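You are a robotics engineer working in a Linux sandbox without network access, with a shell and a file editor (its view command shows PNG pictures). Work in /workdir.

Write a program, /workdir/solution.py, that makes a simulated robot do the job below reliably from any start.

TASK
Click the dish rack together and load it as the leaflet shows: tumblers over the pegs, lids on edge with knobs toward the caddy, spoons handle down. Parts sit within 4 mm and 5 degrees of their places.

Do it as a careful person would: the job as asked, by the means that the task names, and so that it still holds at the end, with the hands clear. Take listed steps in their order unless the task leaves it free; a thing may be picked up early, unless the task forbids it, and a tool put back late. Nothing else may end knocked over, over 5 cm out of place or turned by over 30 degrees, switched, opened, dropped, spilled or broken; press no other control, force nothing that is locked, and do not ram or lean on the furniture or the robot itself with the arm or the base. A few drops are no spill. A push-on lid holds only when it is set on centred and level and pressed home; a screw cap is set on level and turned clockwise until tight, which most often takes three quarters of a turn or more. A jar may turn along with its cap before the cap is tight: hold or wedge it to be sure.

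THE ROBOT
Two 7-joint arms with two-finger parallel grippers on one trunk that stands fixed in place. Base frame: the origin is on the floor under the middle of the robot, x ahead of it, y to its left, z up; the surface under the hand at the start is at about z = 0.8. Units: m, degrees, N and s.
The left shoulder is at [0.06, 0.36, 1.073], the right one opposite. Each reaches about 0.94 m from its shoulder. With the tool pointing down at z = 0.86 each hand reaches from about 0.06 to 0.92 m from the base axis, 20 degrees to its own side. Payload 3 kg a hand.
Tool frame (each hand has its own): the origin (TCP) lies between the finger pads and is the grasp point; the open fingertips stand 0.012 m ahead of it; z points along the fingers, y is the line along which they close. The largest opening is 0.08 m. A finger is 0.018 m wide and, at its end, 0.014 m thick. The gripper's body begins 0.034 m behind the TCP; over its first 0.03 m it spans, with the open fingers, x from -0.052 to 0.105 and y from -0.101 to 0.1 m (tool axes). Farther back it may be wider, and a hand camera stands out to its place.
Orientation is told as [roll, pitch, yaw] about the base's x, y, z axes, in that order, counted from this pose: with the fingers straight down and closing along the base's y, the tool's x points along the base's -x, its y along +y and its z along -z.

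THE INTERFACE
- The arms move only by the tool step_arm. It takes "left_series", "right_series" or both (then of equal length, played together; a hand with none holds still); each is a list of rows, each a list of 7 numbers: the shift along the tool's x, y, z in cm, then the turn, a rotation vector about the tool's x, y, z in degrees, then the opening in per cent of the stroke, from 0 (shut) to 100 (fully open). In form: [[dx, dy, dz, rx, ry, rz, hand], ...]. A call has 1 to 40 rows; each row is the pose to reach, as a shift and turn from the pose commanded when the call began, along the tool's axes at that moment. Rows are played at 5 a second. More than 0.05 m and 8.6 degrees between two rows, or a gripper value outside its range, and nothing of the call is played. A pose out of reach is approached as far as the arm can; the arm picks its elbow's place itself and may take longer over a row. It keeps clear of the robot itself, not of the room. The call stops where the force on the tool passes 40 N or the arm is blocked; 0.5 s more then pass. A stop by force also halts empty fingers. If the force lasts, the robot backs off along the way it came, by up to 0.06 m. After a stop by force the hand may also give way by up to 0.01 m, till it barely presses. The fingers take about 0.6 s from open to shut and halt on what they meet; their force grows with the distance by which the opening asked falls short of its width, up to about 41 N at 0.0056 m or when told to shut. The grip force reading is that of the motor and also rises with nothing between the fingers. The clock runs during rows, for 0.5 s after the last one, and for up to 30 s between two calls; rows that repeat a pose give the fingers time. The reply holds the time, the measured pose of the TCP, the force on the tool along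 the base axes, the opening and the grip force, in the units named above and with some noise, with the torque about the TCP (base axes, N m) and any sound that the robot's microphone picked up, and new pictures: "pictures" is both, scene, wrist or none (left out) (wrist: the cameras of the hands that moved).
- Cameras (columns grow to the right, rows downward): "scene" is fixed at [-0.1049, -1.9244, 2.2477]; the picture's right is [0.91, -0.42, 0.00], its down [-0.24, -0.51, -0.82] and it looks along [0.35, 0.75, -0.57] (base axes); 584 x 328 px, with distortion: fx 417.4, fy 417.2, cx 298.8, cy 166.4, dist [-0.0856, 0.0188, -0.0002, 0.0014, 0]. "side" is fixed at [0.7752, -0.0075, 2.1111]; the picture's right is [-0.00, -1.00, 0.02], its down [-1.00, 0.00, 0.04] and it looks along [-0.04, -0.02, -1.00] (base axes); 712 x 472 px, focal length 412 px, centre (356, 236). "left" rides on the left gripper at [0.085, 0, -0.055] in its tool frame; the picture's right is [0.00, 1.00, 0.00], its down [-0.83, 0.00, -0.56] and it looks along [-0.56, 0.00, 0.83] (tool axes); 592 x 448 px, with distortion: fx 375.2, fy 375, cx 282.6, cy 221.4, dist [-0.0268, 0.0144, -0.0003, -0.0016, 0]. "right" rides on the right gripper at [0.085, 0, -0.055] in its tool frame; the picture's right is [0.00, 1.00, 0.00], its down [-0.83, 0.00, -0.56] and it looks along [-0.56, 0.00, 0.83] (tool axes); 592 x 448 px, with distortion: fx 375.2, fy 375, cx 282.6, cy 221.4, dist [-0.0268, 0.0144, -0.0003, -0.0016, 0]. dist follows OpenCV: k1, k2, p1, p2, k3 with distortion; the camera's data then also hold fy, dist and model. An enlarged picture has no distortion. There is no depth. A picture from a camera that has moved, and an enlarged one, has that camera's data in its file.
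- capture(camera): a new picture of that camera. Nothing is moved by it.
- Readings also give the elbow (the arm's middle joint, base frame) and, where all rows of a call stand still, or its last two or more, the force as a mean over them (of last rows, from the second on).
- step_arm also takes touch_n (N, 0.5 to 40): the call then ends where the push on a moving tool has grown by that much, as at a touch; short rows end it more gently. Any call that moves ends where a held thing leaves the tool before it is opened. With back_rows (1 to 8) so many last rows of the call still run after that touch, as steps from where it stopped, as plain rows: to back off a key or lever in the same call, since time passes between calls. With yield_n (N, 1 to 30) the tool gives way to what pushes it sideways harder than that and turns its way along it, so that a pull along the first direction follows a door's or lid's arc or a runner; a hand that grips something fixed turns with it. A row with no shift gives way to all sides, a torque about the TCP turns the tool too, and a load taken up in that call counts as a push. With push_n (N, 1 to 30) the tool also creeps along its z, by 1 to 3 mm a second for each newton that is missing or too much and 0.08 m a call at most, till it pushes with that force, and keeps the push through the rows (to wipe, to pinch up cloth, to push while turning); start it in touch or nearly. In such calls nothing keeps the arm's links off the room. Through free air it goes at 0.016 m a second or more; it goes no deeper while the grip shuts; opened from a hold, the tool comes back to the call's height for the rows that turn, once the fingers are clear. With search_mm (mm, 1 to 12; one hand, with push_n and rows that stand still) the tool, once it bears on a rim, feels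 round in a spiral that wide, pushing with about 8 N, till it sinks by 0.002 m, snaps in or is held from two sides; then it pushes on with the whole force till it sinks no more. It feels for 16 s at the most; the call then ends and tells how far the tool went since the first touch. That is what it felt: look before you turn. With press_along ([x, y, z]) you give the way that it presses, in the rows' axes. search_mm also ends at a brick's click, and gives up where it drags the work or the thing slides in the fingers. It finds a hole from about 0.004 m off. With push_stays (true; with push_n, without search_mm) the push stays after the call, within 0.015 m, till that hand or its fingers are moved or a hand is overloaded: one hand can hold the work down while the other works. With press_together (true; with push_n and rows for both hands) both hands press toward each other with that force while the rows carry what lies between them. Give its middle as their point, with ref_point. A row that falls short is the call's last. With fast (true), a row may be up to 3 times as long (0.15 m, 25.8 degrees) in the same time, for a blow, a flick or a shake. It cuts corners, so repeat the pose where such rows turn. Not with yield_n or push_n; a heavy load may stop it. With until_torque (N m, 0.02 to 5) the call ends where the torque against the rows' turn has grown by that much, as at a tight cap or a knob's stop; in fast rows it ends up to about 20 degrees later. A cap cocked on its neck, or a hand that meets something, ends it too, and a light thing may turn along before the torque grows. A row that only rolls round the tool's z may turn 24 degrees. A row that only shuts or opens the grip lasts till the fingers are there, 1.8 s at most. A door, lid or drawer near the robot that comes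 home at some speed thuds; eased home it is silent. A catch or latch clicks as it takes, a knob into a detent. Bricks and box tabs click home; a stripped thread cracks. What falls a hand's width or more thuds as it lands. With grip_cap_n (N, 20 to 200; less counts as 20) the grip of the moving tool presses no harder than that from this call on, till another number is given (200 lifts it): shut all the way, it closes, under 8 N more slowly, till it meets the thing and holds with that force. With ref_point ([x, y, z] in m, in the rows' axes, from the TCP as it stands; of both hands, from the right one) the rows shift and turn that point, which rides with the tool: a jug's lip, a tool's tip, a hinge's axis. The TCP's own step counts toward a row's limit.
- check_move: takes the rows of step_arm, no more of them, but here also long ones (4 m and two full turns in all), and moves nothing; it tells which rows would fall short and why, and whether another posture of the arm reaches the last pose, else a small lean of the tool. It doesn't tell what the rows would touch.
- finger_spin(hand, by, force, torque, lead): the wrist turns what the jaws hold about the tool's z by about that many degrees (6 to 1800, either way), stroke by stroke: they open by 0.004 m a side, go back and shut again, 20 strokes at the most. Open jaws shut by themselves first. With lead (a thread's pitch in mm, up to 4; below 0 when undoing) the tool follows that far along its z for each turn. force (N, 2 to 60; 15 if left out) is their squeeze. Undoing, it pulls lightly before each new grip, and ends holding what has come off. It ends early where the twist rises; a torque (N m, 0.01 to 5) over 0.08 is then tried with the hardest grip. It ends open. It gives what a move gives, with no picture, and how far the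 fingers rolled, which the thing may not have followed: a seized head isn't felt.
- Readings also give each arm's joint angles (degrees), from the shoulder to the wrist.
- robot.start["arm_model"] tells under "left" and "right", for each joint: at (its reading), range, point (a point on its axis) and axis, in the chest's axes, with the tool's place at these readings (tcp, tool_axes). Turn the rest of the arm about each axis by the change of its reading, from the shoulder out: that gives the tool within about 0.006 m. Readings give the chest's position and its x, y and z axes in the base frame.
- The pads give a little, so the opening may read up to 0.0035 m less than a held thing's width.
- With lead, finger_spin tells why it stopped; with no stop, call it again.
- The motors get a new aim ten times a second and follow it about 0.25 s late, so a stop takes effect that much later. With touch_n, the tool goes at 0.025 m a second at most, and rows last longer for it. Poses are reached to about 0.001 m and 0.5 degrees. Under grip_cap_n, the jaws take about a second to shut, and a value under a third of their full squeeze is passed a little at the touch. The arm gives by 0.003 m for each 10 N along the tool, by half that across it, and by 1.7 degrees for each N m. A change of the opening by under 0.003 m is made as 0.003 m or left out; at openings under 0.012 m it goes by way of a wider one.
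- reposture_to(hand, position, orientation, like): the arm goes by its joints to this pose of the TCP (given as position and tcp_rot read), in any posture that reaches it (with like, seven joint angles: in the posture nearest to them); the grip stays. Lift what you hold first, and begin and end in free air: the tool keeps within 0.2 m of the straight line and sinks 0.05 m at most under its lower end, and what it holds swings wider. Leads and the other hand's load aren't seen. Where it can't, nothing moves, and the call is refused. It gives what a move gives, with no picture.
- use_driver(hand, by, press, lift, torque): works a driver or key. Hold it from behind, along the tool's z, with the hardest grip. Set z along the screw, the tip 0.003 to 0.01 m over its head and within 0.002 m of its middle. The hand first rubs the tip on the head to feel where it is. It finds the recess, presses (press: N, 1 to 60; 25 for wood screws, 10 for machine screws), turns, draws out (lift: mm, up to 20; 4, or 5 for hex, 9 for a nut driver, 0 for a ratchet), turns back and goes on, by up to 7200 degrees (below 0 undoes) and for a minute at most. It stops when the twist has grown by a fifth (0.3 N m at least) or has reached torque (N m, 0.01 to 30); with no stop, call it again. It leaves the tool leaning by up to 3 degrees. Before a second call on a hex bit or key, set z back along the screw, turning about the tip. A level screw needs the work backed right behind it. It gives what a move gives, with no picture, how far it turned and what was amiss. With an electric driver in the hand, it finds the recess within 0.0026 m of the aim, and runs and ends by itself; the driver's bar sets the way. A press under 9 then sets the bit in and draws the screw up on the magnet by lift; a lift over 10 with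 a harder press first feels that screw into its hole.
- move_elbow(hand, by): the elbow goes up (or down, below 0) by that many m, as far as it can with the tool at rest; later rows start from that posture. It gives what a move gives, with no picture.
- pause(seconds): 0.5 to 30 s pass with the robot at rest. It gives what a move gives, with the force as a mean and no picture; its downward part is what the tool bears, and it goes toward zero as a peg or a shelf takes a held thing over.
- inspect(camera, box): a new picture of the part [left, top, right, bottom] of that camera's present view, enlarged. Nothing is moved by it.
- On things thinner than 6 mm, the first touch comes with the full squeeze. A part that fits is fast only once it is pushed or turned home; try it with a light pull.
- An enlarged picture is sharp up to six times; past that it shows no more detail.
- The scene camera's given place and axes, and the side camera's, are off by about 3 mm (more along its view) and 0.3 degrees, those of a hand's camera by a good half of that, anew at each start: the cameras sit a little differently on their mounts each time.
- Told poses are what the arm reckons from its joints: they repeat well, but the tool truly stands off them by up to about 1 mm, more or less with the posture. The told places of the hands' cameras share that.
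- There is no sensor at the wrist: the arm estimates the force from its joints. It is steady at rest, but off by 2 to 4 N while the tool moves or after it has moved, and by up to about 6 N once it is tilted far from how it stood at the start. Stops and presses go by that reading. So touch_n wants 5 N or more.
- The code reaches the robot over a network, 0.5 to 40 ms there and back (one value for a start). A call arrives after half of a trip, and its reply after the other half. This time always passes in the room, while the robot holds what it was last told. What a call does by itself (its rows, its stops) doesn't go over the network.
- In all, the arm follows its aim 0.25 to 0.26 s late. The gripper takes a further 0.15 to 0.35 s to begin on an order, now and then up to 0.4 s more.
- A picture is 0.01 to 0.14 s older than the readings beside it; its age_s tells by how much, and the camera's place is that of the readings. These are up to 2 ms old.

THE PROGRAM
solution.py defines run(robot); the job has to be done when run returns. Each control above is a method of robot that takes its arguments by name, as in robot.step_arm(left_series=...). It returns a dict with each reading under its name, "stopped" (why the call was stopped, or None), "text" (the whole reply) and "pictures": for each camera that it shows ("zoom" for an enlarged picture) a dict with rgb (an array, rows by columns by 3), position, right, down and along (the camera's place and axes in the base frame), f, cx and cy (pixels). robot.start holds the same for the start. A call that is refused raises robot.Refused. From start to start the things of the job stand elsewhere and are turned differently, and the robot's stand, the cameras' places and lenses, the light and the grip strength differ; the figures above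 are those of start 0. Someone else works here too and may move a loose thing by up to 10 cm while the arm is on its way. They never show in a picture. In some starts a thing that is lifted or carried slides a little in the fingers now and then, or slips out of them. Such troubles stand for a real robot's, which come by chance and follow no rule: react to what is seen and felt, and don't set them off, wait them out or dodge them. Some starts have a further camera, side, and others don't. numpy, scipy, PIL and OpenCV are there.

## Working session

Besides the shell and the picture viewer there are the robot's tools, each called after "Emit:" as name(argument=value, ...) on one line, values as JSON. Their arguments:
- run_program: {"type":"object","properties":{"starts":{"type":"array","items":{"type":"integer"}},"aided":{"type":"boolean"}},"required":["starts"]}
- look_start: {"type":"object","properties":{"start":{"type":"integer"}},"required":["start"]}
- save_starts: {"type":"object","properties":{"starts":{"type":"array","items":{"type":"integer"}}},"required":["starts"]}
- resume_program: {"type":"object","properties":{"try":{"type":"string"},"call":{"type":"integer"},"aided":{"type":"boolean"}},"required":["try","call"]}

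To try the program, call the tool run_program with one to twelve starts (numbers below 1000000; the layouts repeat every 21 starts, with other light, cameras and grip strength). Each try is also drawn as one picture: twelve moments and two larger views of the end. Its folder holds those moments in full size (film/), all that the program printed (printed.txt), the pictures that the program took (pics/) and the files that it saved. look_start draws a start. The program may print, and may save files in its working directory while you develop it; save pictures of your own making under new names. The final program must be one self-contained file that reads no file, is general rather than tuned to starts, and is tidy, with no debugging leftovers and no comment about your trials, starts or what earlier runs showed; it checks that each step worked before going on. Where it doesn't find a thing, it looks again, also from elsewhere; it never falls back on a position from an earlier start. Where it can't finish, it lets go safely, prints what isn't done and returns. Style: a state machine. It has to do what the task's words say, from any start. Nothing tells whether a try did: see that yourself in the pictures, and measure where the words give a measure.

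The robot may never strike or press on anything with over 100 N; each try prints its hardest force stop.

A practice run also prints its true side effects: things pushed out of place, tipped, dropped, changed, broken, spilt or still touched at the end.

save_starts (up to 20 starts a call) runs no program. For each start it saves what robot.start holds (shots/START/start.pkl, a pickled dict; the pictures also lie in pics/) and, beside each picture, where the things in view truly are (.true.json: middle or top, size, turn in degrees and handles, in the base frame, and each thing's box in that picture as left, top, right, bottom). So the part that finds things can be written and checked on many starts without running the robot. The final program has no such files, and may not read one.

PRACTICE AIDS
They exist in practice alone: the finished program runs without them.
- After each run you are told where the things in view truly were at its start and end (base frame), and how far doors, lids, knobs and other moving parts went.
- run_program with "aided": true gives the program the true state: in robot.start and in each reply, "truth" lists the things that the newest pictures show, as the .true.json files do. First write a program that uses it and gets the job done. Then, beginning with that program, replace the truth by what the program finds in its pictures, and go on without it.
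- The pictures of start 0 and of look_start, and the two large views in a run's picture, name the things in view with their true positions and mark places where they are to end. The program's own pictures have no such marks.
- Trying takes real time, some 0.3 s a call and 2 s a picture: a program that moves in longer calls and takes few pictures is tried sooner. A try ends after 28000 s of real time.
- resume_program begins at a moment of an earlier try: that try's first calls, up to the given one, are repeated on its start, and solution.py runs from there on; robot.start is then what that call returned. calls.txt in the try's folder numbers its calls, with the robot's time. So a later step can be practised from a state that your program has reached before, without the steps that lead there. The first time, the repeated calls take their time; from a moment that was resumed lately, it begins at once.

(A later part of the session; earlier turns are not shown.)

```bash
cd /workdir && cat src/10_shapes.py src/15_parts.py
```

```text
# ---------------------------------------------------------------- shapes: unions of convex pieces

def block(x, y, z, bevel=0.0):
    """Corners of a box from its ranges in mm; a single number stands for the range from minus to plus it."""
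    spans = np.array([(-s, s) if np.isscalar(s) else s for s in (x, y, z)], float)
    cuts = [np.eye(3)[k] == 0 for k in range(3)] if bevel else [np.zeros(3)]
    return np.vstack([list(itertools.product(*(spans + np.outer(cut, (bevel, -bevel))))) for cut in cuts]) / 1000


def lathe(profile, x=0.0, y=0.0, sides=32):
    """A convex turned piece from (radius, height) pairs in mm."""
    a = np.arange(sides) * 2 * math.pi / sides
    return np.vstack([np.c_[x + r * np.cos(a), y + r * np.sin(a), np.full(sides, z)] for r, z in profile]) / 1000


def hollow(profile, wall, sides=12):
    """A turned cup, open at the first of its (radius, height) pairs, as its bottom and the staves of its wall."""
    rings = lathe([(r - inset, z) for r, z in profile[:2] for inset in (0, wall)], sides=sides).reshape(4, sides, 3)
    return [lathe(profile[1:], sides=sides)] + [rings[:, [k - 1, k]].reshape(-1, 3) for k in range(sides)]


def slabs(profile, half):
    """An upright plate from (half width, height) pairs in mm, as a stack of convex slabs."""
    return [np.array([(s * w, t * half, z) for w, z in pair for s in (-1, 1) for t in (-1, 1)]) / 1000
            for pair in zip(profile, profile[1:]) if pair[1][1] > pair[0][1]]


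def wire(path, radius):
    """A round wire along a path in mm, as a chain of rods."""
    path = np.array(path, float)
    a = np.arange(12)[:, None] * math.pi / 6
    along = unit(np.gradient(path, axis=0))
    u = unit(np.cross(along, (0, 1, 0)))
    rings = [p + radius * (np.cos(a) * s + np.sin(a) * np.cross(t, s)) for p, t, s in zip(path, along, u)]
    return [np.vstack(pair) / 1000 for pair in zip(rings, rings[1:])]


class Solid:
    """A body to keep clear of; skin holds points all over its surface."""

    def __init__(self, pieces, grain=0.012):
        self.pieces = pieces
        hulls = [ConvexHull(piece) for piece in pieces]
        planes = [np.unique(hull.equations.round(4), axis=0) for hull in hulls]
        self.starts = np.cumsum([0] + [len(p) for p in planes[:-1]])
        self.planes = np.vstack(planes).T.astype(np.float32)
        self.corners = np.vstack(pieces)
        self.low, self.high = self.corners.min(0), self.corners.max(0)
        self.middle = (self.low + self.high) / 2
        shares = np.array([(a, b, 24 - a - b) for a in range(25) for b in range(25 - a)]) / 24
        skin = np.vstack([(shares @ hull.points[hull.simplices]).reshape(-1, 3) for hull in hulls])
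        skin = skin[np.argsort(-norm(skin - self.middle, axis=1))]
        self.skin = skin[np.unique(np.floor(skin / grain), axis=0, return_index=True)[1]]

    def distance(self, points, within):
        """A lower bound of the points' distances, tight where it is less than within."""
        out = np.maximum(self.low - points, points - self.high).max(-1)
        near = out < within
        sides = points[near].astype(np.float32) @ self.planes[:3] + self.planes[3]
        out[near] = np.maximum.reduceat(sides, self.starts, axis=1).min(1)
        return out

    def hides(self, eye, points):
        """Which points lie behind the body, seen from the eye."""
        here = eye.astype(np.float32) @ self.planes[:3] + self.planes[3]
        rise = points.astype(np.float32) @ self.planes[:3] + self.planes[3] - here + 1e-9
        crossing = -here / rise
        enter = np.maximum.reduceat(np.where(rise < 0, crossing, 0), self.starts, axis=1)
        leave = np.minimum.reduceat(np.where(rise > 0, crossing, 1), self.starts, axis=1)
        return (np.maximum(enter, 0) < np.minimum(leave, 0.995)).any(1)


# ---------------------------------------------------------------- the parts

@dataclass(frozen=True)
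class Stuff:
    """A material: its ranges of the three tones, and the mix of red, green and blue that falls across its edge."""
    ranges: tuple
    edge: tuple = None

    def likeness(self, tones):
        low, high = np.array(self.ranges, np.float32).T
        return np.clip(0.5 + np.minimum(tones - low, high - tones) / (0.35, 0.14, 0.14), 0, 1).min(-1)


PALE = Stuff(((-0.2, 9), (0.18, 0.75), (-9, 0.3)), (0, 0, 1))
BLACK = Stuff(((-9, -0.65), (0.1, 0.8), (-9, 0.3)), (-0.33, -0.33, -0.33))
STEEL = Stuff(((-0.55, 9), (0.15, 0.75), (-9, 0.3)))
RED = Stuff(((-9, 9), (-9, 0), (0.55, 9)), (1, -1, 0))
BLUE = Stuff(((-9, 9), (0.75, 9), (-9, 0)), (-1, 0, 1))
MIRROR = Stuff(())


@dataclass
class Grip:
    """A tool pose in the thing's frame, the width it closes on, the opening to come with, and a handicap.

    An edge that lies too low to be taken squarely is taken by one of the grip's scoops: the jaws shut on it aslant,
    and as the hand goes on by the scoop's heave, the thing swings up about its far side into the square grip.
    """
    T: np.ndarray
    width: float
    opening: float
    cost: float = 0.0
    scoops: list = ()
    heave: tuple = (0.0, 0.0, 0.0)


@dataclass(eq=False)
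class Rest:
    """A way to lie on the table: the pose over a point of it and the turns to look for.

    A fall may have marks and a proof of its own; if it has no turns, it is looked for in any pose.
    """
    T: np.ndarray
    yaws: tuple = ()
    marks: list = ()
    proof: float = 0.65


@dataclass(eq=False)
class Kind:
    """A type of thing.

    Marks are its visible pieces by stuff, and the screen is what of itself may hide them. It is first looked for in
    its rests and, once dropped, as it looks in its falls. Its grips bring it to its seat; spare grips only serve to
    pass it to the other hand. Unless steady, it stands only in a holder. Turned about its z by any of twins it is the
    same. Proof is the share of its contour that the pictures must bear out. It sinks into its seat by depth; the empty
    hand waits hover away from it.
    """
    name: str
    solid: Solid
    marks: list = ()
    rests: list = ()
    grips: list = ()
    twins: tuple = (0, 180)
    proof: float = 0.5
    depth: float = 0.0
    hover: float = 0.1
    screen: Solid = None
    falls: list = (Rest(pose()),)
    spares: list = ()
    steady: bool = True

    @property
    def lift(self):
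        return max(self.depth + 0.035, 0.05)

    def distinct(self, poses):
        """The poses but those in which it lies much as in an earlier one."""
        kept, corners = [], self.solid.skin[::5]
        for T in poses:
            if not kept or norm(carry(self.alike(kept), corners) - carry(T, corners), axis=2).max(1).min() > 0.02:
                kept.append(T)
        return kept

    def alike(self, places):
        """The poses, for each of these, in which it fills the same room."""
        return (np.array(places)[:, None] @ np.array([pose(rz=turn) for turn in self.twins])).reshape(-1, 4, 4)


@dataclass(eq=False)
class Thing:
    kind: Kind
    T: np.ndarray

    @property
    def middle(self):
        return carry(self.T, self.kind.solid.middle)

    @property
    def foot(self):
        return np.r_[self.middle[:2], carry(self.T, self.kind.solid.corners)[:, 2].min()]

    @property
    def fallen(self):
        """Whether it lies otherwise than in one of its rests on the table."""
        upright = any(angle(self.T[2, :3], rest.T[2, :3]) < 8 for rest in self.kind.rests)
        return not upright or self.foot[2] > TABLE + 0.011

    @property
    def screens(self):
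        return [Thing(Kind("screen", self.kind.screen), self.T)] if self.kind.screen else []

    def hides(self, eye, points):
        T = inv(self.T)
        return self.kind.solid.hides(carry(T, eye), carry(T, points))

    def doubles(self, other):
        """Whether it would stand inside the other, or fill much the same room as another of its kind."""
        solid, T = other.kind.solid, inv(other.T) @ self.T
        if other.kind is not self.kind:
            return solid.distance(carry(T, [self.kind.solid.middle]), 0.01)[0] < -0.004
        boxed = np.abs(carry(T, solid.skin) - solid.middle) < (solid.high - solid.low) / 2 + 0.004
        return boxed.all(1).mean() > 0.2


def pinches(point, azimuth, tilts, width, opening, cost=0.0, rise=0.0):
    """Grips at a point in mm that close across the azimuth and lean along it, with the camera on either side."""
    return [Grip(raised(tool(np.array(point) / 1000, azimuth, tilt, flipped), rise * abs(math.sin(math.radians(tilt)))),
                 width / 1000, opening / 1000, cost + (tilt / 50) ** 2) for tilt in tilts for flipped in (False, True)]


def edge_grips(pieces, edges, across, thickness, bite, cost=2.0):
    """Grips over a thin edge, for pairs of a point on it and the way in; the fingers reach past it by bite (mm)."""
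    grips, width = [], thickness / 1000
    for (point, inward), side in itertools.product(edges, (-1, 1)):
        T = pose(*np.divide(point, 1000))
        T[:3, 2], T[:3, 0] = unit(inward), unit(np.cross(across, inward)) * side
        T[:3, 1] = np.cross(T[:3, 2], T[:3, 0])
        square, corners = T @ pose(z=bite / 1000 - FINGERTIP), carry(inv(T), np.vstack(pieces))
        grips.append(Grip(square, width, width + 0.016, cost, []))
        for skew in (-65, -55, -42, -25, 25, 42, 55, 65):
            low, turn = np.sign(skew) * side, pose(rx=-skew * side)
            gape = bite / 1000 * math.tan(math.radians(abs(skew))) + width / math.cos(math.radians(skew))
            catch = T @ pose(y=low * width / 2) @ turn @ pose(0, -low * gape / 2, bite / 1000 - FINGERTIP)
            pivot = T @ pose(*corners[np.argmax(low * corners @ turn[1, :3])])
            heave = (pivot @ turn @ inv(pivot) @ square - catch)[:3, 3]
            if gape < 0.071:
                grips[-1].scoops.append(Grip(catch, gape, gape + 0.009, cost + (skew / 30) ** 2, (), heave))
    return grips


def tray(x, y, floor, top, side, end):
    """A floor and four walls, of which side and end are the thicknesses."""
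    walls = ([(sorted((s * x, s * (x - side))), y) for s in (-1, 1)]
             + [(x, sorted((s * y, s * (y - end)))) for s in (-1, 1)])
    return [block(x, y, floor)] + [block(*wall, (floor[0], top), min(side, end) / 4) for wall in walls]


def rounded(x, y, radius, profile):
    """A box with rounded corners from (inset, height) pairs in mm."""
    return np.vstack([lathe([(radius - inset, z) for inset, z in profile], sx * (x - radius), sy * (y - radius), 16)
                      for sx in (-1, 1) for sy in (-1, 1)])


def lid(name, radius):
    def shape(sides):
        dome = [(radius - 2, 0), (radius, 2), (radius, 3.8), (0.85 * radius, 6), (0.7 * radius, 8),
                (0.4 * radius, 11.6), (10, 13.5)]
        return [lathe(profile, sides=sides) for profile in (dome, [(10.7, 13.5), (8.6, 17.4)], [(8.6, 17.4), (8.6, 22)],
                                                            [(8.6, 21), (13.1, 24.7), (13.1, 36.2), (10, 38)])]

    grips = [Grip(tool((-0.004, 0, 0.029), 0, tilt), 0.026, 0.046, ((tilt - 34) / 10) ** 2)
             for tilt in (26, 30, 33, 35)]
    return Kind(name, Solid(shape(16)), [(shape(48), STEEL), (shape(32)[1:], BLACK)], [Rest(pose(), (0,))], grips,
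                ROUND, proof=0.65, depth=0.036, screen=Solid([lathe([(radius - 4, 1), (radius - 4, 2.5)])], 1),
                falls=[Rest(pose(), (), [(shape(48), STEEL), (shape(32)[1:], Stuff((), BLACK.edge))])],
                spares=edge_grips(shape(16), [((radius, 0, 2.5), (-1, 0, 0.06))], (0.06, 0, 1), 5, 14))


ROUND = tuple(range(0, 360, 15))
HALF_TURN, FULL_TURN = tuple(range(0, 180, 3)), tuple(range(0, 360, 4))
PEGS = [(x, y) for x in (48, -48) for y in (100, 0, -100)]
PEG = [(19.2, 14), (12.3, 53.6), (8.3, 58.8)]
PANEL_EDGE = [(80, -18), (80, 0), (100, 0), (100, 12), (96, 18), (88, 31), (85, 39), (84, 46), (84, 64), (85, 71),
              (88, 79), (96, 92), (100, 98), (100, 110), (60, 110), (60, 121), (57, 124)]
PANEL_HOLDS = [((x, 0, z), (dx, 0, dz)) for x, z, dx, dz in (
    (45, 124, 0, -1), (45, 124, -1, -2), (45, 124, 1, -2), (0, -18, 0, 1), (60, -18, 0, 1),
    (60, -18, -1, 2), (60, -18, 1, 2), (84, 55, -1, 0), (85, 60, -2, -1), (85, 50, -2, 1), (96, 108, -1, -1),
    (98, 102, -2, -1), (88, 110, -1, -3), (96, 2, -1, 1), (98, 8, -2, 1))]
CADDY_HOLDS = [((x, 0, z), (dx, 0, dz)) for x, z, dx, dz in (
    (0, 0, 0, 1), (60, 0, 0, 1), (60, 85, 0, -1), (102.5, 42, -1, 0), (96, 78, -1, -1), (96, 7, -1, 1))]
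LID_SLOTS = (146, 76, 6, -64)
HOOP = [(24, 19), (27.5, 60.5), (29.5, 64.4), (33.3, 67.1), (43.5, 67.1), (47.4, 64.2), (48.9, 60.6), (54.1, 19)]
HOOPS = [rod for y in LID_SLOTS for side in (-1, 1) for foot, flare in ((8.2, 0), (-6, -7.5))
         for rod in wire([(side * x, y + foot + flare * (z - 19) / 48, z) for x, z in HOOP], 2.4)]
CUP, CUP_FOOT = [(28.8, 0), (22, 78), (20, 80)], [(22.2, 76.5), (22.1, 77.7), (19.5, 80)]
CRATE = block(102.5, 18.5, (0, 85))
BOWL = carry(pose(0, 0.002, 0.1355, rx=90), lathe([(22.5, -0.5), (22.5, 1), (12, 5)]) * (15.5 / 22.5, 1, 1))
WEDGE = np.array([(x, y, z) for x, z in ((-8, 0), (117, 310), (217, 0)) for y in (-500, 8)]) / 1000
SWINGS = (-30, -15, 0, 15, 30)

BASE = Kind("base", Solid(tray(110, 180, (0, 14), 30, 5, 21) + [lathe(PEG, x, y, 8) for x, y in PEGS], 0.025),
            [([lathe(PEG, x, y, 16) for x, y in PEGS], PALE),
             ([rounded(110, 180, 12, [(2, 7.5), (0, 9.5), (0, 28.3), (2, 30.3)])], BLACK)],
            [Rest(pose(), HALF_TURN)], pinches((107.5, 0, 28), 90, SWINGS, 5, 24, rise=0.009), proof=0.65)
PANEL = Kind("panel", Solid(slabs(PANEL_EDGE, 5), 0.02), [(slabs(PANEL_EDGE, 4.5), PALE)],
             [Rest(pose(z=0.024), HALF_TURN)], pinches((0, 0, 114), 0, SWINGS, 10, 34)
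             + edge_grips(slabs(PANEL_EDGE, 5), [((0, 0, 124), (0, 0, -1))], (0, 1, 0), 10, 16),
             depth=0.018, falls=[Rest(pose(0, 0.053, 0.005, rx=90))],
             spares=[grip for bite, cost in ((16, 2), (10, 8))
                     for grip in edge_grips(slabs(PANEL_EDGE, 5), PANEL_HOLDS, (0, 1, 0), 10, bite, cost)],
             steady=False)
HOLDER = Kind("panel holder", Solid([block(90, 55, (0, 21))]))
BASKET = Kind("basket", Solid(tray(110, 180, (0, 19), 75, 7, 6) + [block(105, (-135, -131), (19, 69))]
                              + [block(sorted((s * 22, s * 56)), (y - 16, y + 11), (19, 70))
                                 for s in (-1, 1) for y in LID_SLOTS], 0.025),
              [(HOOPS, PALE),
               ([rounded(109.7, 179.7, 10, [(2, z), (0, z + 2), (0, z + 6), (2, z + 8)]) for z in (14, 67)]
                + [rounded(108, 178, 10, [(0, 16), (0, 70)]), block(67, (162, 177), (0, 14)),
                   block(67, (-177, -162), (0, 14))], BLACK)],
              [Rest(pose(), HALF_TURN), Rest(pose(rz=180), HALF_TURN)],
              [grip for x in (-107, 107) for y in (0, -35, 35)
               for grip in pinches((x, y, 60), 90, SWINGS, 5, 30, cost=abs(y) / 10, rise=0.008)], (0,),
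              proof=0.72, depth=0.016, screen=Solid(tray(103, 173, (0, 1), 72, 1, 1)[1:], 1))
TUMBLER = Kind("tumbler", Solid(hollow(CUP, 2.5)), [([lathe(CUP)], MIRROR), ([lathe(CUP_FOOT)], STEEL)],
               [Rest(pose(), (0,))],
               pinches((0, 0, 67), 0, (0, 12, 24, 36), 46, 74) + pinches((0, 0, 64), 0, (50, 64), 47, 74, cost=2),
               ROUND, depth=0.045, screen=Solid([lathe([(27, 1), (20.5, 76)], sides=12)], 1),
               falls=[Rest(pose(-0.04, 0, 0.0287, ry=95), (), [([lathe(CUP)], STEEL), ([lathe(CUP_FOOT)], MIRROR)],
                           proof=0.42),
                      Rest(pose(z=0.014), (0,), proof=0.55)],
               spares=[replace(grip, cost=2) for z, tilts in ((28, (65, 90, 115)), (14, (140, 160, 180)))
                       for grip in pinches((0, 0, z), 0, tilts, 57.6 - 0.175 * z, 74)]
               + edge_grips([lathe(CUP)], [((27.5, 0, 0), (-0.087, 0, 1))], (1, 0, 0.087), 2.5, 16, cost=10))
LARGE_LID, SMALL_LID = lid("large lid", 75), lid("small lid", 60)
CADDY = Kind("caddy", Solid([block(102.5, sorted((s * 13, s * 18.5)), (0, 85)) for s in (-1, 1)]
                            + [block((max(x - 7, -102.5), min(x + 7, 102.5)), 13, (0, 85))
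                               for x in range(-100, 101, 40)], 0.015),
             [([CRATE], PALE)], [Rest(pose(), HALF_TURN)],
             pinches((20, 0, 82), 90, (-12, 0, 12), 14, 22) + pinches((60, 0, 82), 90, (-12, 0, 12), 14, 22, cost=0.3)
             + pinches((0, 0, 74), 0, SWINGS, 37, 62) + pinches((-60, 0, 76), 0, (30, 45), 37, 56, cost=3),
             proof=0.8, depth=0.056, screen=Solid([block(101, 17, (2, 83))], 1),
             falls=[Rest(pose(0, 0.042, 0.0185, rx=90), (), [
                 ([CRATE], PALE), ([block((x - 15, x + 15), 15, (84, 85)) for x in range(-80, 81, 40)], MIRROR)])],
             spares=edge_grips([CRATE], [((x, 15.75, 85), (0, 0, -1)) for x in range(-80, 81, 40)], (0, 1, 0), 5.5, 13)
             + edge_grips([CRATE], CADDY_HOLDS, (0, 1, 0), 37, 18))
SPOON = Kind("spoon", Solid([block(6.5, 5, (0, 92)), block(3, 2, (92, 113)), block(15.5, 4, (113, 158), 3)], 0.01),
             [([block(6.4, 4.7, (0, 92), 1.9)], RED), ([BOWL], STEEL)], [Rest(pose(0, 0.079, 0.005, rx=90), FULL_TURN)],
             [Grip(pose(0, y, z, rx=90 - tilt) @ pose(rz=turn), 0.012, 0.03, (0.088 - z) * 20) for turn in (-90, 90)
              for y, z, tilt in ((0.009, 0.088, 0), (0.009, 0.05, 0), (0.012, 0.05, 30), (0.012, 0.025, 30),
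                                 (0.012, 0.07, -30))],
             (0,), depth=0.08, hover=0.055, falls=[Rest(pose(0, 0.079, 0.005, rx=90), proof=0.55)])
MAT = Kind("mat", Solid([block(260, 190, (0, 4))], 0.05))
STAND = Kind("leaflet on its stand", Solid([WEDGE], 0.05), [([WEDGE], STEEL)])
UNSEEN = Kind("unseen things", Solid([block((380, 1200), (-900, 640), (0, 160)),
                                      block((950, 1200), (-900, -100), (0, 320))], 0.3))


@dataclass(eq=False)
class Seat:
    """A place in the leaflet: a pose on the thing in another seat.

    Counted from it, entries are the poses that the hand may aim for and leans those that a thing may settle in.
    Play is how far off it may end; a panel is in once it has clicked.
    """
    name: str
    kind: Kind
    carrier: "Seat" = None
    offset: np.ndarray = None
    entries: list = ()
    play: tuple = (0.0035, 4.0)
    leans: tuple = (pose(),)
    thing: Thing = None
    attempts: int = 0
    clicked: bool = False

    @property
    def T(self):
        return self.carrier.thing.T @ self.offset

    def miss(self, thing):
        """How far the thing's middle is from its place, and by how much it is turned."""
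        turn = angle(thing.T[:3, 2], self.T[:3, 2]) if self.kind.twins is ROUND else apart(thing.T, self.T)[1]
        return norm(thing.middle - carry(self.T, self.kind.solid.middle)), turn

    def handicap(self, T):
        """A thing that may go in under any turn is best set as the leaflet draws it."""
        return apart(T, self.T)[1] / 8 if len(self.entries) > 1 else 0.0

    def takes(self, thing):
        return self.clicked if self.kind is PANEL else (np.array(self.miss(thing)) < self.play).all()


def lid_seat(number, basket):
    """A lid stands on two rails. It is set down with its foot well forward, so that it settles nearly upright."""
    kind, height = (LARGE_LID, 0.0985) if number < 3 else (SMALL_LID, 0.0813)
    foot = height - 0.031
    entry = pose(0, -foot - 0.001, 0.0013, rx=-1.5) @ pose(y=foot)
    leans = [pose(0, -foot, ahead, rx=turn) @ pose(y=foot) for ahead, turn in ((0, 3), (-0.005, 10), (0.001, -7))]
    return Seat(f"lid {number}", kind, basket, pose(0, LID_SLOTS[number - 1] / 1000, height, rx=90), [entry],
                (0.014, 14.0), leans)


def spoon_seat(number, caddy):
    leans = [pose(rx=rx, ry=ry)
             for rx, ry in ((0, 0), (6, 0), (-6, 0), (0, 5), (0, -5), (7, 6), (7, -6), (-7, 6), (-7, -6))]
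    entries = [pose(z=z, rz=turn) for z, turn in ((0.006, 0), (0.006, -10), (0.006, -20), (0.018, -21), (0.018, -34))]
    return Seat(f"spoon {number}", SPOON, caddy, pose(0.12 - 0.04 * number, 0, 0.005, rz=180), entries, (0.018, 45.0),
                leans)


def leaflet():
    """The seats in the order in which they are filled. The caddy's bay is at the basket's -y end."""
    home = [pose(z=-0.003)]
    base = Seat("base", BASE)
    basket = Seat("basket", BASKET, base, pose(z=0.142), home)
    caddy = Seat("caddy", CADDY, basket, pose(0, -0.155, 0.019), home)
    return [base,
            *(Seat(f"end panel {n}", PANEL, base, pose(0, y, 0.032), home) for n, y in enumerate((0.168, -0.168), 1)),
            *(Seat(f"tumbler {n}", TUMBLER, base, pose(x / 1000, y / 1000, 0.014), home)
              for n, (x, y) in enumerate(PEGS, 1)),
            basket, *(lid_seat(n, basket) for n in range(1, 5)),
            caddy, *(spoon_seat(n, caddy) for n in range(1, 6))]
```

```bash
cd /workdir && sed -n 1,320p src/50_job.py
```

```text
# ---------------------------------------------------------------- choosing moves

DETOUR_COST, HANDOVER_COST = 1.5, 4
HANDS_APART = 0.012


@dataclass
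class Move:
    """Which arm takes a thing with which grip, where it leaves it, and the other arm's move if that takes it over."""
    cost: float
    arm: Arm
    thing: Thing
    grip: Grip
    start: np.ndarray = None
    take: Visit = None
    end: np.ndarray = None
    leave: Visit = None
    onward: "Move" = None

    @property
    def last(self):
        return self.onward.last if self.onward else self


def best(options):
    return min(filter(None, options), key=lambda move: move.cost, default=None)


def first(options):
    return next(filter(None, options), None)


def moves(arm, thing, grips, starts, ends):
    """The cheapest move of one arm to each end that it can reach."""
    found = []
    take_cost, takes = arm.visits(thing, grips, starts)
    usable = np.flatnonzero(np.isfinite(take_cost).any(1))
    if not len(usable):
        return found
    leave_cost, leaves = arm.visits(thing, [grips[g] for g in usable], ends)
    for e in np.flatnonzero(np.isfinite(leave_cost).any(0)):
        found.append(min((Move(take_cost[g, s] + leave_cost[k, e]
                               + (np.abs(takes[g, s].q_loaded - leaves[k, e].q_loaded).max() / 100) ** 2,
                               arm, thing, grips[g], starts[s], takes[g, s], ends[e], leaves[k, e])
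                          for k, g in enumerate(usable) if np.isfinite(leave_cost[k, e])
                          for s in np.flatnonzero(np.isfinite(take_cost[g]))), key=lambda move: move.cost))
    return found


def cheapest(cell, thing, grips, goals, handicap=None):
    """The best move of either arm that brings the thing to one of the goals, or None."""
    starts, ends = thing.kind.alike([thing.T]), thing.kind.alike(goals)
    found = [move for arm in cell.arms for move in moves(arm, thing, grips, starts, ends)]
    for move in found:
        move.cost += handicap(move.end) if handicap else 0
    return best(found)


def halts(arm, thing, grips, places):
    """For each grip that serves the thing at one of the places, a move that begins and ends there; cheapest first."""
    places = thing.kind.alike(places)
    costs, visits = arm.visits(thing, grips, places)
    found = [Move(costs[g, p], arm, thing, grips[g], places[p], visits[g, p], places[p], visits[g, p])
             for g, p in enumerate(costs.argmin(1)) if np.isfinite(costs[g, p])]
    return sorted(found, key=lambda move: move.cost)


def parking(cell, thing):
    """Free places on the table, the roomiest and nearest to both arms first."""
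    places = np.array([pose(x, y, TABLE, rz=yaw) @ rest.T for x in np.arange(0.46, 1.0, 0.025)
                       for y in np.arange(-0.28, 0.45, 0.025) for rest in thing.kind.rests
                       for yaw in range(0, rest.yaws[-1] + 1, 30)])
    room = np.concatenate([cell.room(thing, some) for some in np.array_split(places, 60)])
    order = np.argsort(norm(places[:, :2, 3] - (0.62, 0.1), axis=1) - 10 * room)
    return places[order[room[order] > 0.012]]


def by_way_of_table(cell, thing, goals):
    """The first of two moves that bring a thing to a goal by setting it down in between, with the cost of both."""
    kind = thing.kind
    grips = [*kind.grips, *(kind.spares if thing.fallen else ())]
    there, onward = ([found for arm in cell.arms if (found := halts(arm, thing, *end))]
                     for end in ((grips, [thing.T]), (kind.grips, goals)))
    if not (there and onward and kind.steady):
        return None

    def costs(options, places):
        total = np.vstack([found[0].arm.visits(thing, [move.grip for move in found], kind.alike(places))[0]
                           + [[move.cost] for move in found] for found in options])
        return total.reshape(len(total), len(places), -1).min((0, 2))

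    places, batch = parking(cell, thing), 4000 // (len(kind.grips) * len(kind.twins))
    least, place = np.inf, None
    for k in range(0, min(len(places), 40 * batch), batch):
        if least < 5 + k / batch:
            break
        some = places[k:k + batch]
        total = costs(there, some)
        if np.isfinite(total).any():
            total[np.isfinite(total)] += costs(onward, some[np.isfinite(total)])
        if total.min() < least:
            least, place = total.min(), some[total.argmin()]
    move = None if place is None else cheapest(cell, thing, grips, [place])
    return move and replace(move, cost=least + DETOUR_COST)


def meeting(giving, taking, twin):
    """Join a move of one arm to a move of the other in free air, where the thing counts as turned by twin."""
    rng, thing, cell = np.random.default_rng(0), giving.thing, giving.arm.cell
    tools = np.array([giving.grip.T, twin @ taking.grip.T])
    aims = [(0.3, -2 * move.arm.chain.shoulder[1], -0.6) for move in (giving, taking)]
    spots = rng.uniform((0.52, -0.25, 0.96), (0.72, 0.3, 1.26), (300, 3))
    spots = spots[cell.gaps(spots[:, None], 0.09, [thing]) > 0.03][:48]
    places = np.array([pose(*spot) for spot in spots])
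    for place in places:
        aimed = Rotation.align_vectors(unit(rng.normal(aims, 0.4)), rng.normal(tools[:, :3, 2], 0.01))
        place[:3, :3] = aimed[0].as_matrix()
    places = places @ pose(*-thing.kind.solid.middle)
    total, visits = 8 * (spots[:, 2] - TABLE) + 30 * np.maximum(0.62 - spots[:, 0], 0), []
    for move, T in zip((giving, taking), tools):
        cost, found = move.arm.holds(thing, move.grip, places @ T)
        total, visits = total + move.cost + cost, [*visits, found]
    for k in np.argsort(total)[:np.isfinite(total).sum()]:
        links, radii = giving.arm.body(visits[0][k].q_loaded)
        others, sizes = taking.arm.body(visits[1][k].q_loaded)
        gaps = cdist(links[0], others[0]) - radii[:, None] - sizes
        if min(gaps[len(HAND):].min(), gaps[:, len(HAND):].min()) > 0.03:
            return replace(giving, cost=total[k] + HANDOVER_COST, end=places[k], leave=visits[0][k],
                           onward=replace(taking, start=places[k] @ twin, take=visits[1][k]))
    return None


def relays(givings, takings):
    """Moves that begin as one of givings and go on, in the other hand, as one of takings."""
    def swept(grip, twin):
        centres, radii = hand_balls(np.array([twin @ grip.T @ pose(z=-back) for back in (0, 0.04)]), grip.opening)
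        return centres.reshape(-1, 3), np.tile(radii, 2)

    pairs = []
    for giving, taking in itertools.product(givings, takings):
        own, radii = swept(giving.grip, pose())
        gap, turn = max(((cdist(own, swept(taking.grip, pose(rz=turn))[0]) - radii[:, None] - radii).min(), turn)
                        for turn in giving.thing.kind.twins)
        if gap > HANDS_APART:
            pairs.append((giving.cost + taking.cost + 0.03 / gap, giving, taking, pose(rz=turn)))
    return list(filter(None, (meeting(*pair) for _, *pair in sorted(pairs, key=lambda pair: pair[0])[:20])))


def by_way_of_hand(cell, thing, goals):
    """The first of the moves that bring a thing to a goal by passing it to the other hand, and back if need be."""
    grips = [*thing.kind.grips, *thing.kind.spares]
    firsts = {arm: halts(arm, thing, grips, [thing.T])[:10] for arm in cell.arms}
    lasts = {arm: halts(arm, thing, thing.kind.grips, goals)[:3] for arm in cell.arms}
    once = best(move for arm in cell.arms for move in relays(firsts[arm], lasts[arm.other]))
    return once or best(move for arm in cell.arms if firsts[arm] for move in relays(
        firsts[arm], relays([Move(grip.cost, arm.other, thing, grip) for grip in grips], lasts[arm][:1])))


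def rack_places(cell, base):
    """Where the base can stand so that the arms reach every seat, and a handicap for such a pose."""
    def handicap(T):
        return (((T[0, 3] - 0.76) / 0.02) ** 2 + ((T[1, 3] + 0.1) / 0.06) ** 2 + (wrap(heading(T), 180) / 8) ** 2
                + 4 * math.exp(-cell.room(base, T[None])[0] / 0.012))

    places = np.array([pose(x, y, TABLE, rz=yaw) for x in np.arange(0.73, 0.805, 0.01)
                       for y in np.arange(-0.22, 0.01, 0.01) for yaw in range(-12, 13, 4)])
    places = places[cell.room(base, places) > 0.004]
    if not len(places):
        raise Trouble("there is no room for the rack")
    return sorted(places, key=handicap)[:12], handicap


# ---------------------------------------------------------------- the job

SURVEY = {
    "left": [((0.50, 0.38), 0.46, 0, 72, 0), ((0.86, 0.33), 0.50, 10, 60, 180), ((0.83, 0.08), 0.50, -25, 58, 0),
             ((0.52, 0.02), 0.44, -80, 68, 0), ((0.56, 0.20), 0.46, 0, 86, 0), ((0.68, 0.36), 0.44, 35, 66, 60)],
    "right": [((0.52, -0.62), 0.46, 0, 72, 0), ((0.80, -0.55), 0.48, -10, 60, 180), ((0.83, -0.18), 0.50, 25, 58, 0),
              ((0.52, -0.15), 0.44, 80, 68, 0), ((0.56, -0.40), 0.46, 0, 86, 0), ((0.62, -0.60), 0.44, -60, 66, 0)],
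}
SEARCH_ORDER = (BASE, BASKET, SMALL_LID, LARGE_LID, SPOON, CADDY, PANEL, TUMBLER)
STANDING_SLACK = (0.004, 0.004, 0.0005, 0.3, 0.3, 3)
HELD_SLACK = (0.003, 0.0012, 0.003, 1, 5, 1)
PASSED_SLACK = (0.004, 0.003, 0.004, 3, 6, 3)
RACK_SLACK = (0.003, 0.003, 0.0012, 0.2, 0.2, 0.8)
SEATED_SLACK = (0.002, 0.002, 0.001, 2, 2, 2)
GROPES = np.array([(0, 0, 0), (0, 0, 0), (0, 1.5, 0), (0, -1.5, 0), (1.5, 0, 0), (-1.5, 0, 0)]) / 1000
MOST_ATTEMPTS, MOST_SURVEYS, MOST_TROUBLES = 7, 16, 20


class Job:
    """The state machine: each state is a method that returns the next one, or None at the end."""

    def __init__(self, robot):
        self.cell = Cell(robot)
        self.seats = leaflet()
        self.move = self.entry = self.last_seen = None
        self.parks = self.in_doubt = False
        self.surveys = self.troubles = self.jams = 0

    def run(self):
        state = self.survey
        while state:
            try:
                state = state()
            except (Trouble, self.cell.robot.Refused) as trouble:
                print(f"{state.__name__}: {trouble}")
                self.troubles += 1
                state = self.recover if self.troubles < MOST_TROUBLES else self.finish
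                if self.troubles > MOST_TROUBLES + 2:
                    break
        undone = [seat.name for seat in self.seats if not seat.thing]
        print("Not done: " + ", ".join(undone) if undone else "The rack is clicked together and loaded.")

    # -- states

    def survey(self):
        """Look over the table with both hands and find the parts whose places aren't known."""
        cell, views = self.cell, self.tour()
        if not self.surveys:
            balance(views, cell.arms)
            calibrate(views, cell.arms)
        if self.rack:
            frame = [thing for thing in self.rack if thing.kind in (BASE, PANEL, BASKET)]
            match, = fit(views, [Guess(frame, LYING_SLACK)], cell.things, reach=0.016)
            if match.support > 0.4:
                self.shift_rack(match.move)
        doubted = [thing for kind in SEARCH_ORDER for thing in self.loose(kind) if self.in_doubt]
        self.surveys, self.in_doubt = self.surveys + 1, False
        scan = Scan(views, [thing for thing in cell.things if thing not in doubted])
        cell.things = scan.known
        scan.confirm(doubted)
        if not self.find(MAT):
            scan.find_furnishings()
        for kind in SEARCH_ORDER:
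            scan.find(kind, self.missing(kind))
        for kind in SEARCH_ORDER if self.last_seen is not None else ():
            for fall in kind.falls:
                for _ in range(self.missing(kind)):
                    if not scan.find_fallen(kind, fall, self.last_seen):
                        break
        panels = [panel.T for panel in self.loose(PANEL)]
        if len(panels) == 2 and not self.find(HOLDER) and apart(*panels)[0] < 0.08:
            cell.things.append(Thing(HOLDER, pose(*sum(panels)[:2, 3] / 2, TABLE, rz=heading(panels[0]))))
        if self.seat.carrier and self.missing(self.seat.kind):
            self.search_seat(views)
        complete = self.find(MAT) and not any(self.missing(kind) for kind in SEARCH_ORDER)
        return self.choose if complete or self.surveys % 3 == 0 else self.survey

    def choose(self):
        """Plan a move that brings a thing to the next empty seat, or nearer to it."""
        cell, seat = self.cell, self.seat
        self.move, self.jams = None, 0
        if seat is None or seat.attempts >= MOST_ATTEMPTS or self.surveys > MOST_SURVEYS:
            return self.finish
        loose = self.loose(seat.kind)
        if self.in_doubt or not loose:
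            return self.survey
        seat.attempts += 1
        if seat.carrier:
            base = self.rack[0].T
            self.shift_rack(pose(*base[:2, 3], TABLE, rz=heading(base)) @ inv(base))
            goals, handicap = [seat.T @ entry for entry in seat.entries], seat.handicap
        else:
            goals, handicap = rack_places(cell, loose[0])
        loose.sort(key=lambda thing: (self.turn(thing), norm(thing.middle - goals[0][:3, 3])))
        for _, things in itertools.groupby(loose, self.turn):
            things = [thing for thing in things if not self.in_the_way(thing, goals[0])]
            direct = first(cheapest(cell, thing, seat.kind.grips, goals, handicap) for thing in things)
            awkward = not direct or seat.carrier and direct.cost > 6.5
            detour = first(best(way(cell, thing, goals) for way in (by_way_of_table, by_way_of_hand)[:1 + thing.fallen])
                           for thing in things[:1 if direct else None] if awkward)
            self.move = best([direct, detour])
            if self.move:
                break
        else:
            raise Trouble(f"no arm can bring a {seat.kind.name} to its seat")
        self.parks = self.move is detour
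        self.entry = seat.carrier and inv(seat.T) @ self.move.last.end
        return self.approach

    def approach(self):
        """Close in on the thing, checking on the way that it is still there."""
        move, arm, thing = self.move, self.move.arm, self.move.thing
        thing.T = move.start
        arm.other.travel(arm.other.home)
        if arm.opening < 0.08:
            arm.set_jaws(0.08)
        arm.travel(move.take.q_empty)
        self.locate(STANDING_SLACK)
        arm.opening, catch = move.take.grip.opening, move.take.grip.T
        stopped = arm.line(shifted(thing.T @ catch, 0.35 * move.take.way), pace=0.03)["stopped"]
        if not stopped:
            match = settle([arm.look()], thing, self.cell.things, STANDING_SLACK)
            if match.support < 0.25:
                raise Trouble(f"the {thing.kind.name} is no longer where it was")
            thing.T = move.start = match.move @ thing.T
            stopped = arm.line(thing.T @ catch, touch_n=10)["stopped"]
        if stopped and apart(arm.T, thing.T @ catch)[0] > 0.004:
            raise Trouble(f"the hand met something on its way to the {thing.kind.name}")
        return self.grasp

    def grasp(self):
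        """Shut the jaws and lift the thing."""
        move, arm, thing = self.move, self.move.arm, self.move.thing
        arm.set_jaws(0.0)
        held, excess = inv(arm.T) @ thing.T, arm.width - move.grip.width
        if move.take.heave.any():
            arm.nudge(move.take.heave, pace=0.012)
            held, excess = inv(move.grip.T), min(arm.width - move.grip.width, 0)
        if abs(excess) > 0.0035:
            raise Trouble(f"the jaws missed the {thing.kind.name}")
        arm.load, arm.held, arm.grip = thing, held, move.grip
        for height, pace in ((0.01, 0.01), (thing.kind.lift - 0.01, 0.03)):
            if arm.nudge((0, 0, height), pace=pace)["stopped"]:
                raise Trouble(f"the {thing.kind.name} didn't come up")
        return self.carry
```

```bash
cd /workdir && sed -n 320,600p src/50_job.py
```

```text
    def carry(self):
        """Take the thing to the hover over its new place."""
        self.move.arm.travel(self.move.leave.q_loaded)
        return self.hand_over if self.move.onward else self.align if self.bound_for_rack else self.set_down

    def hand_over(self):
        """Let the other hand take the thing, then open the first one and take it away."""
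        move, onward, thing = self.move, self.move.onward, self.move.thing
        giver, taker, twin = move.arm, onward.arm, inv(move.end) @ onward.start
        self.post_watcher(thing.middle)
        self.measure([giver.look(), taker.look()], PASSED_SLACK)
        taker.travel(onward.take.q_empty)
        taker.opening = onward.grip.opening
        for back, options in ((0.35 * thing.kind.hover, {}), (0, {"touch_n": 10})):
            self.measure([taker.look(), giver.look()], PASSED_SLACK)
            contact = thing.T @ twin @ onward.grip.T @ pose(z=-back)
            if taker.line(contact, pace=0.02, **options)["stopped"] and apart(taker.T, contact)[0] > 0.004:
                raise Trouble(f"the hand met something on its way to the {thing.kind.name}")
        taker.set_jaws(0.0)
        if abs(taker.width - onward.grip.width) > 0.0035:
            raise Trouble(f"the jaws missed the {thing.kind.name}")
        giver.load, taker.load, taker.held, taker.grip = None, thing, inv(taker.T) @ thing.T @ twin, onward.grip
        self.move, self.parks = onward, bool(onward.onward)
        giver.set_jaws(move.grip.opening)
        giver.line(giver.T @ pose(z=-thing.kind.hover), pace=0.025)
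        giver.set_jaws(0.08)
        giver.travel(giver.home)
        return self.carry

    def set_down(self):
        """Stand the thing on the table."""
        move, arm = self.move, self.move.arm
        try:
            self.measure([arm.look()])
        except Trouble:
            if not self.in_doubt:
                raise
        landing = shifted(move.end @ move.leave.grip.T, move.leave.heave) @ inv(move.grip.T) @ inv(arm.held)
        arm.line(raised(landing, 0.025), pace=0.02)
        arm.line(raised(landing, -0.004), pace=0.003, touch_n=7)
        arm.load, move.thing.T = None, move.end
        return self.release

    def align(self):
        """Bring the thing just over its seat, measuring both with the cameras of the two hands."""
        arm, load = self.move.arm, self.move.thing
        skin = carry(load.T, load.kind.solid.skin)
        near = np.vstack([carry(thing.T, thing.kind.solid.skin) for thing in self.landmarks()])
        self.post_watcher((load.middle + carry(self.move.end, load.kind.solid.middle)) / 2,
                          near[np.argsort(cdist(near, skin).min(1))[:40]])
        for _ in range(2):
            self.measure([arm.look(), arm.other.look()])
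            if not arm.fits(self.goal @ inv(arm.held)):
                raise Trouble(f"the {load.kind.name} has slid too far in the fingers")
            arm.line(raised(self.goal, load.kind.depth + 0.011) @ inv(arm.held), pace=0.02)
        return self.insert

    def insert(self):
        """Lower the thing into its seat; a panel is pressed till it clicks."""
        arm, seat = self.move.arm, self.seat
        reply = arm.line(self.goal @ inv(arm.held), touch_n=8)
        short = arm.load.T[2, 3] - self.goal[2, 3]
        if short > 0.01:
            if self.jams + 1 == len(GROPES):
                raise Trouble(f"the {seat.kind.name} doesn't go into its seat")
            self.jams += 1
            arm.nudge((0, 0, seat.kind.lift - short), pace=0.02)
            return self.align
        if seat.kind is PANEL:
            pushes = (arm.nudge((0, 0, -0.002), hold=1) for _ in range(16))
            seat.clicked = any("snap" in reply["text"] for reply in itertools.chain([reply], pushes))
            arm.nudge((0, 0, 0.0003 * max(arm.read("force")[2], 0)))
        arm.load, self.move.thing.T = None, seat.T
        return self.release

    def release(self):
        """Let go and draw the hand back."""
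        move, arm = self.move, self.move.arm
        arm.set_jaws(move.leave.grip.opening)
        if move.leave.heave.any():
            arm.nudge(-move.leave.heave, pace=0.012)
        arm.nudge(move.leave.way, pace=0.025)
        arm.set_jaws(0.08)
        return self.choose if self.in_doubt else self.check

    def check(self):
        """See where the thing has come to rest, and count the seat as filled if it is there."""
        arm, seat, thing = self.move.arm, self.seat, self.move.thing
        if self.bound_for_rack:
            self.match([arm.look(), arm.other.look()], [seat.T @ lean for lean in seat.leans],
                       STANDING_SLACK if seat.kind is TUMBLER else SEATED_SLACK)
            if seat.takes(thing):
                seat.thing = thing
        else:
            self.locate(LYING_SLACK)
            if not self.parks:
                seat.thing, thing.T = thing, thing.T @ pose(rz=180 * (thing.T[0, 0] < 0))
        return self.choose

    def recover(self):
        """Back the hand out of what went wrong; what it still holds goes back to where it stood, or to a free place."""
        self.in_doubt = True
        if self.move:
            move, arm = self.move, self.move.arm
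            self.last_seen = move.thing.middle[:2]
            if self.seat.clicked:
                self.seat.thing, move.thing.T, arm.load = move.thing, self.seat.T, None
            if arm.load:
                if move.onward:
                    arm.other.set_jaws(move.onward.grip.opening)
                    arm.other.back_out(0.06)
                arm.back_out(arm.load.kind.lift)
                arm.other.travel(arm.other.home)
                free = parking(self.cell, move.thing)[:60] if Thing(move.thing.kind, move.start).fallen else ()
                spot = len(free) and first(halts(arm, move.thing, [move.grip], free)) or move
                self.move, self.parks = replace(move, end=spot.start, leave=spot.take, onward=None), True
                return self.carry
            arm.set_jaws(max(move.take.grip.opening, arm.opening))
            arm.back_out(0.1)
        return self.choose

    def finish(self):
        """Lower what is still held till it rests, let go, and take both hands away."""
        for arm in sorted(self.cell.arms, key=lambda arm: arm.T[2, 3]):
            if arm.load:
                for _ in range(4):
                    if arm.nudge((0, 0, -0.15), touch_n=7)["stopped"]:
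                        break
                arm.load = None
                arm.set_jaws(self.move.grip.opening)
                arm.back_out(0.1)
            arm.travel(arm.home)

    # -- helpers of the states

    @property
    def seat(self):
        """The first empty seat."""
        return next((seat for seat in self.seats if not seat.thing), None)

    @property
    def rack(self):
        return [seat.thing for seat in self.seats if seat.thing]

    @property
    def bound_for_rack(self):
        return self.seat.carrier and not self.parks

    @property
    def goal(self):
        """Where the load is to go; after a jam, a little to one side."""
        return shifted(self.seat.T @ self.entry, GROPES[self.jams])

    def find(self, kind):
        return [thing for thing in self.cell.things if thing.kind is kind]

    def loose(self, kind):
        return [thing for thing in self.find(kind) if thing not in self.rack]

    def missing(self, kind):
        return sum(seat.kind is kind for seat in self.seats) - len(self.find(kind))

    def turn(self, thing):
        """A fallen thing comes last, when it has most room round it, but first if it lies in or by the rack."""
        return thing.fallen * (-1 if set(self.cell.touching(thing, 0.03)) & set(self.rack) else 1)

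    def in_the_way(self, thing, goal):
        """Whether another loose thing lies where this one is to go."""
        there = set(self.cell.touching(Thing(thing.kind, goal))) - {thing, *self.rack}
        return any(other.fallen for other in there if other.kind.grips)

    def shift_rack(self, move):
        for thing in self.rack:
            thing.T = move @ thing.T

    def landmarks(self):
        """The things by which the seat is told."""
        further = {TUMBLER: PANEL, BASKET: PANEL, SPOON: BASKET}.get(self.seat.kind)
        return [self.seat.carrier.thing] + [thing for thing in self.rack if thing.kind is further]

    def tour(self):
        """Pictures of the whole table, taken from above all that may stand on it."""
        cell, seat, known = self.cell, self.seat, self.cell.things
        for arm in sorted(cell.arms, key=lambda arm: arm.T[2, 3]):
            arm.travel(arm.home)
        cell.things = [Thing(UNSEEN, pose(z=TABLE)), *self.rack, *([Thing(seat.kind, seat.T)] if seat.carrier else [])]
        try:
            return [view for arm in cell.arms for view in self.sweep(arm)]
        finally:
            cell.things = known

    def sweep(self, arm):
        """One hand's pictures of its half of the table and of where a thing was lost, from new sides each time."""
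        arm.set_jaws(0.08)
        swing = (0, 25, -25)[self.surveys % 3]
        closer = [] if self.last_seen is None else [(self.last_seen, 0.4, azimuth, 68, 0) for azimuth in (-50, 50)]
        for spot, distance, azimuth, elevation, roll in SURVEY[arm.side] + closer:
            stances = [(distance + more, azimuth + swing, elevation, roll + turn, abs(turn) / 30 + 10 * more)
                       for turn in (0, -30, 30, -60, 60) for more in (0, 0.06, 0.12)]
            q = arm.viewpoint((*spot, ground(self.rack, np.array(spot)) if spot is self.last_seen else TABLE), stances)
            if q is not None:
                arm.travel(q)
                yield arm.look()
        arm.travel(arm.home)

    def search_seat(self, views):
        """A thing that isn't on the table may have ended in the seat after all."""
        seat = self.seat
        things = [Thing(seat.kind, seat.T @ lean) for lean in seat.leans]
        matches = [fit(views, [Guess([thing], SEATED_SLACK)], self.cell.things)[0] for thing in things]
        thing, match = max(zip(things, matches), key=lambda pair: pair[1].support)
        if match.support > 0.7 * seat.kind.proof:
            thing.T = match.move @ thing.T
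            self.cell.things.append(thing)
            if seat.takes(thing):
                seat.thing = thing

    def post_watcher(self, target, points=()):
        """Send the free hand to where it sees the thing of the move, and these points, from another side."""
        arm, thing = self.move.arm, self.move.thing
        skin = carry(thing.T, thing.kind.solid.skin)
        points = np.array([*points, *skin[::max(len(skin) // 40, 1)]]) + (0, 0, 0.003)
        reach = 0.3 + norm(thing.kind.solid.high - thing.kind.solid.low) / 4
        stances = np.array([(reach + more, azimuth, elevation, 0, 6 * more) for more in (0, 0.1)
                            for azimuth in range(-120, 121, 20) for elevation in (20, 35, 50)], float)
        rays = np.array([pose(ry=90 + elevation, rz=azimuth)[:3, 2] for _, azimuth, elevation, _, _ in stances])
        own = unit(target - (arm.T @ CAMERA)[:3, 3])
        stances[:, 4] += 2 * (rays @ own) ** 2 - 10 * arm.sight(target - stances[:, :1] * rays, points)
        q = arm.other.viewpoint(target, stances)
        if q is not None:
            arm.other.travel(q)

    def locate(self, slack):
        """Find the thing of the move anew from the hand over it and, if that leaves a doubt, from the other hand."""
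        arm, thing = self.move.arm, self.move.thing
        views = [arm.look()]
        match = settle(views, thing, self.cell.things, slack)
        if match.support > 0.2 and match.weakest < 0.33:
            self.post_watcher(thing.middle)
            match = settle(views + [arm.other.look()], thing, self.cell.things, slack, views[0])
            arm.other.travel(arm.other.home)
        if match.weakest < 0.22:
            raise Trouble(f"the {thing.kind.name} is no longer where it was")
        thing.T = match.move @ thing.T

    def match(self, views, poses, slack, frame=None):
        """Fit the thing of the move, trying these poses in turn, and with it the rack if it is bound there."""
        thing, tries = self.move.thing, []
        others = [other for other in self.cell.things if other is not thing]
        rack = [Guess(self.landmarks(), RACK_SLACK)] if self.bound_for_rack else []

        def attempt(T):
            found, *marks = fit(views, [Guess([Thing(thing.kind, T)], slack, frame), *rack], others, views[0])
            T = found.move @ T
            merit = found.support + sum(mark.support for mark in marks) / 3 - apart(poses[0], T)[1] / 100
            tries.append((-merit, len(tries), T, found.support, marks))
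            return found.support > 0.8

        if not any(attempt(T) for T in poses):
            attempt(min(tries)[2])
        *_, T, support, marks = min(tries)
        if support < 0.3:
            raise Trouble(f"the {thing.kind.name} isn't seen where it should be")
        thing.T = T
        for mark in marks:
            if mark.support < 0.28:
                raise Trouble("the rack is no longer where it was")
            self.shift_rack(mark.move)

    def measure(self, views, slack=HELD_SLACK):
        """Find how the load sits in the hand, however it has slid."""
        arm = self.move.arm
        self.match(views, [arm.T @ pose(ry=slide) @ arm.held for slide in (0, -5, 5, -10, 10)], slack, arm.T)
        arm.held = inv(arm.T) @ arm.load.T


def run(robot):
    Job(robot).run()
```

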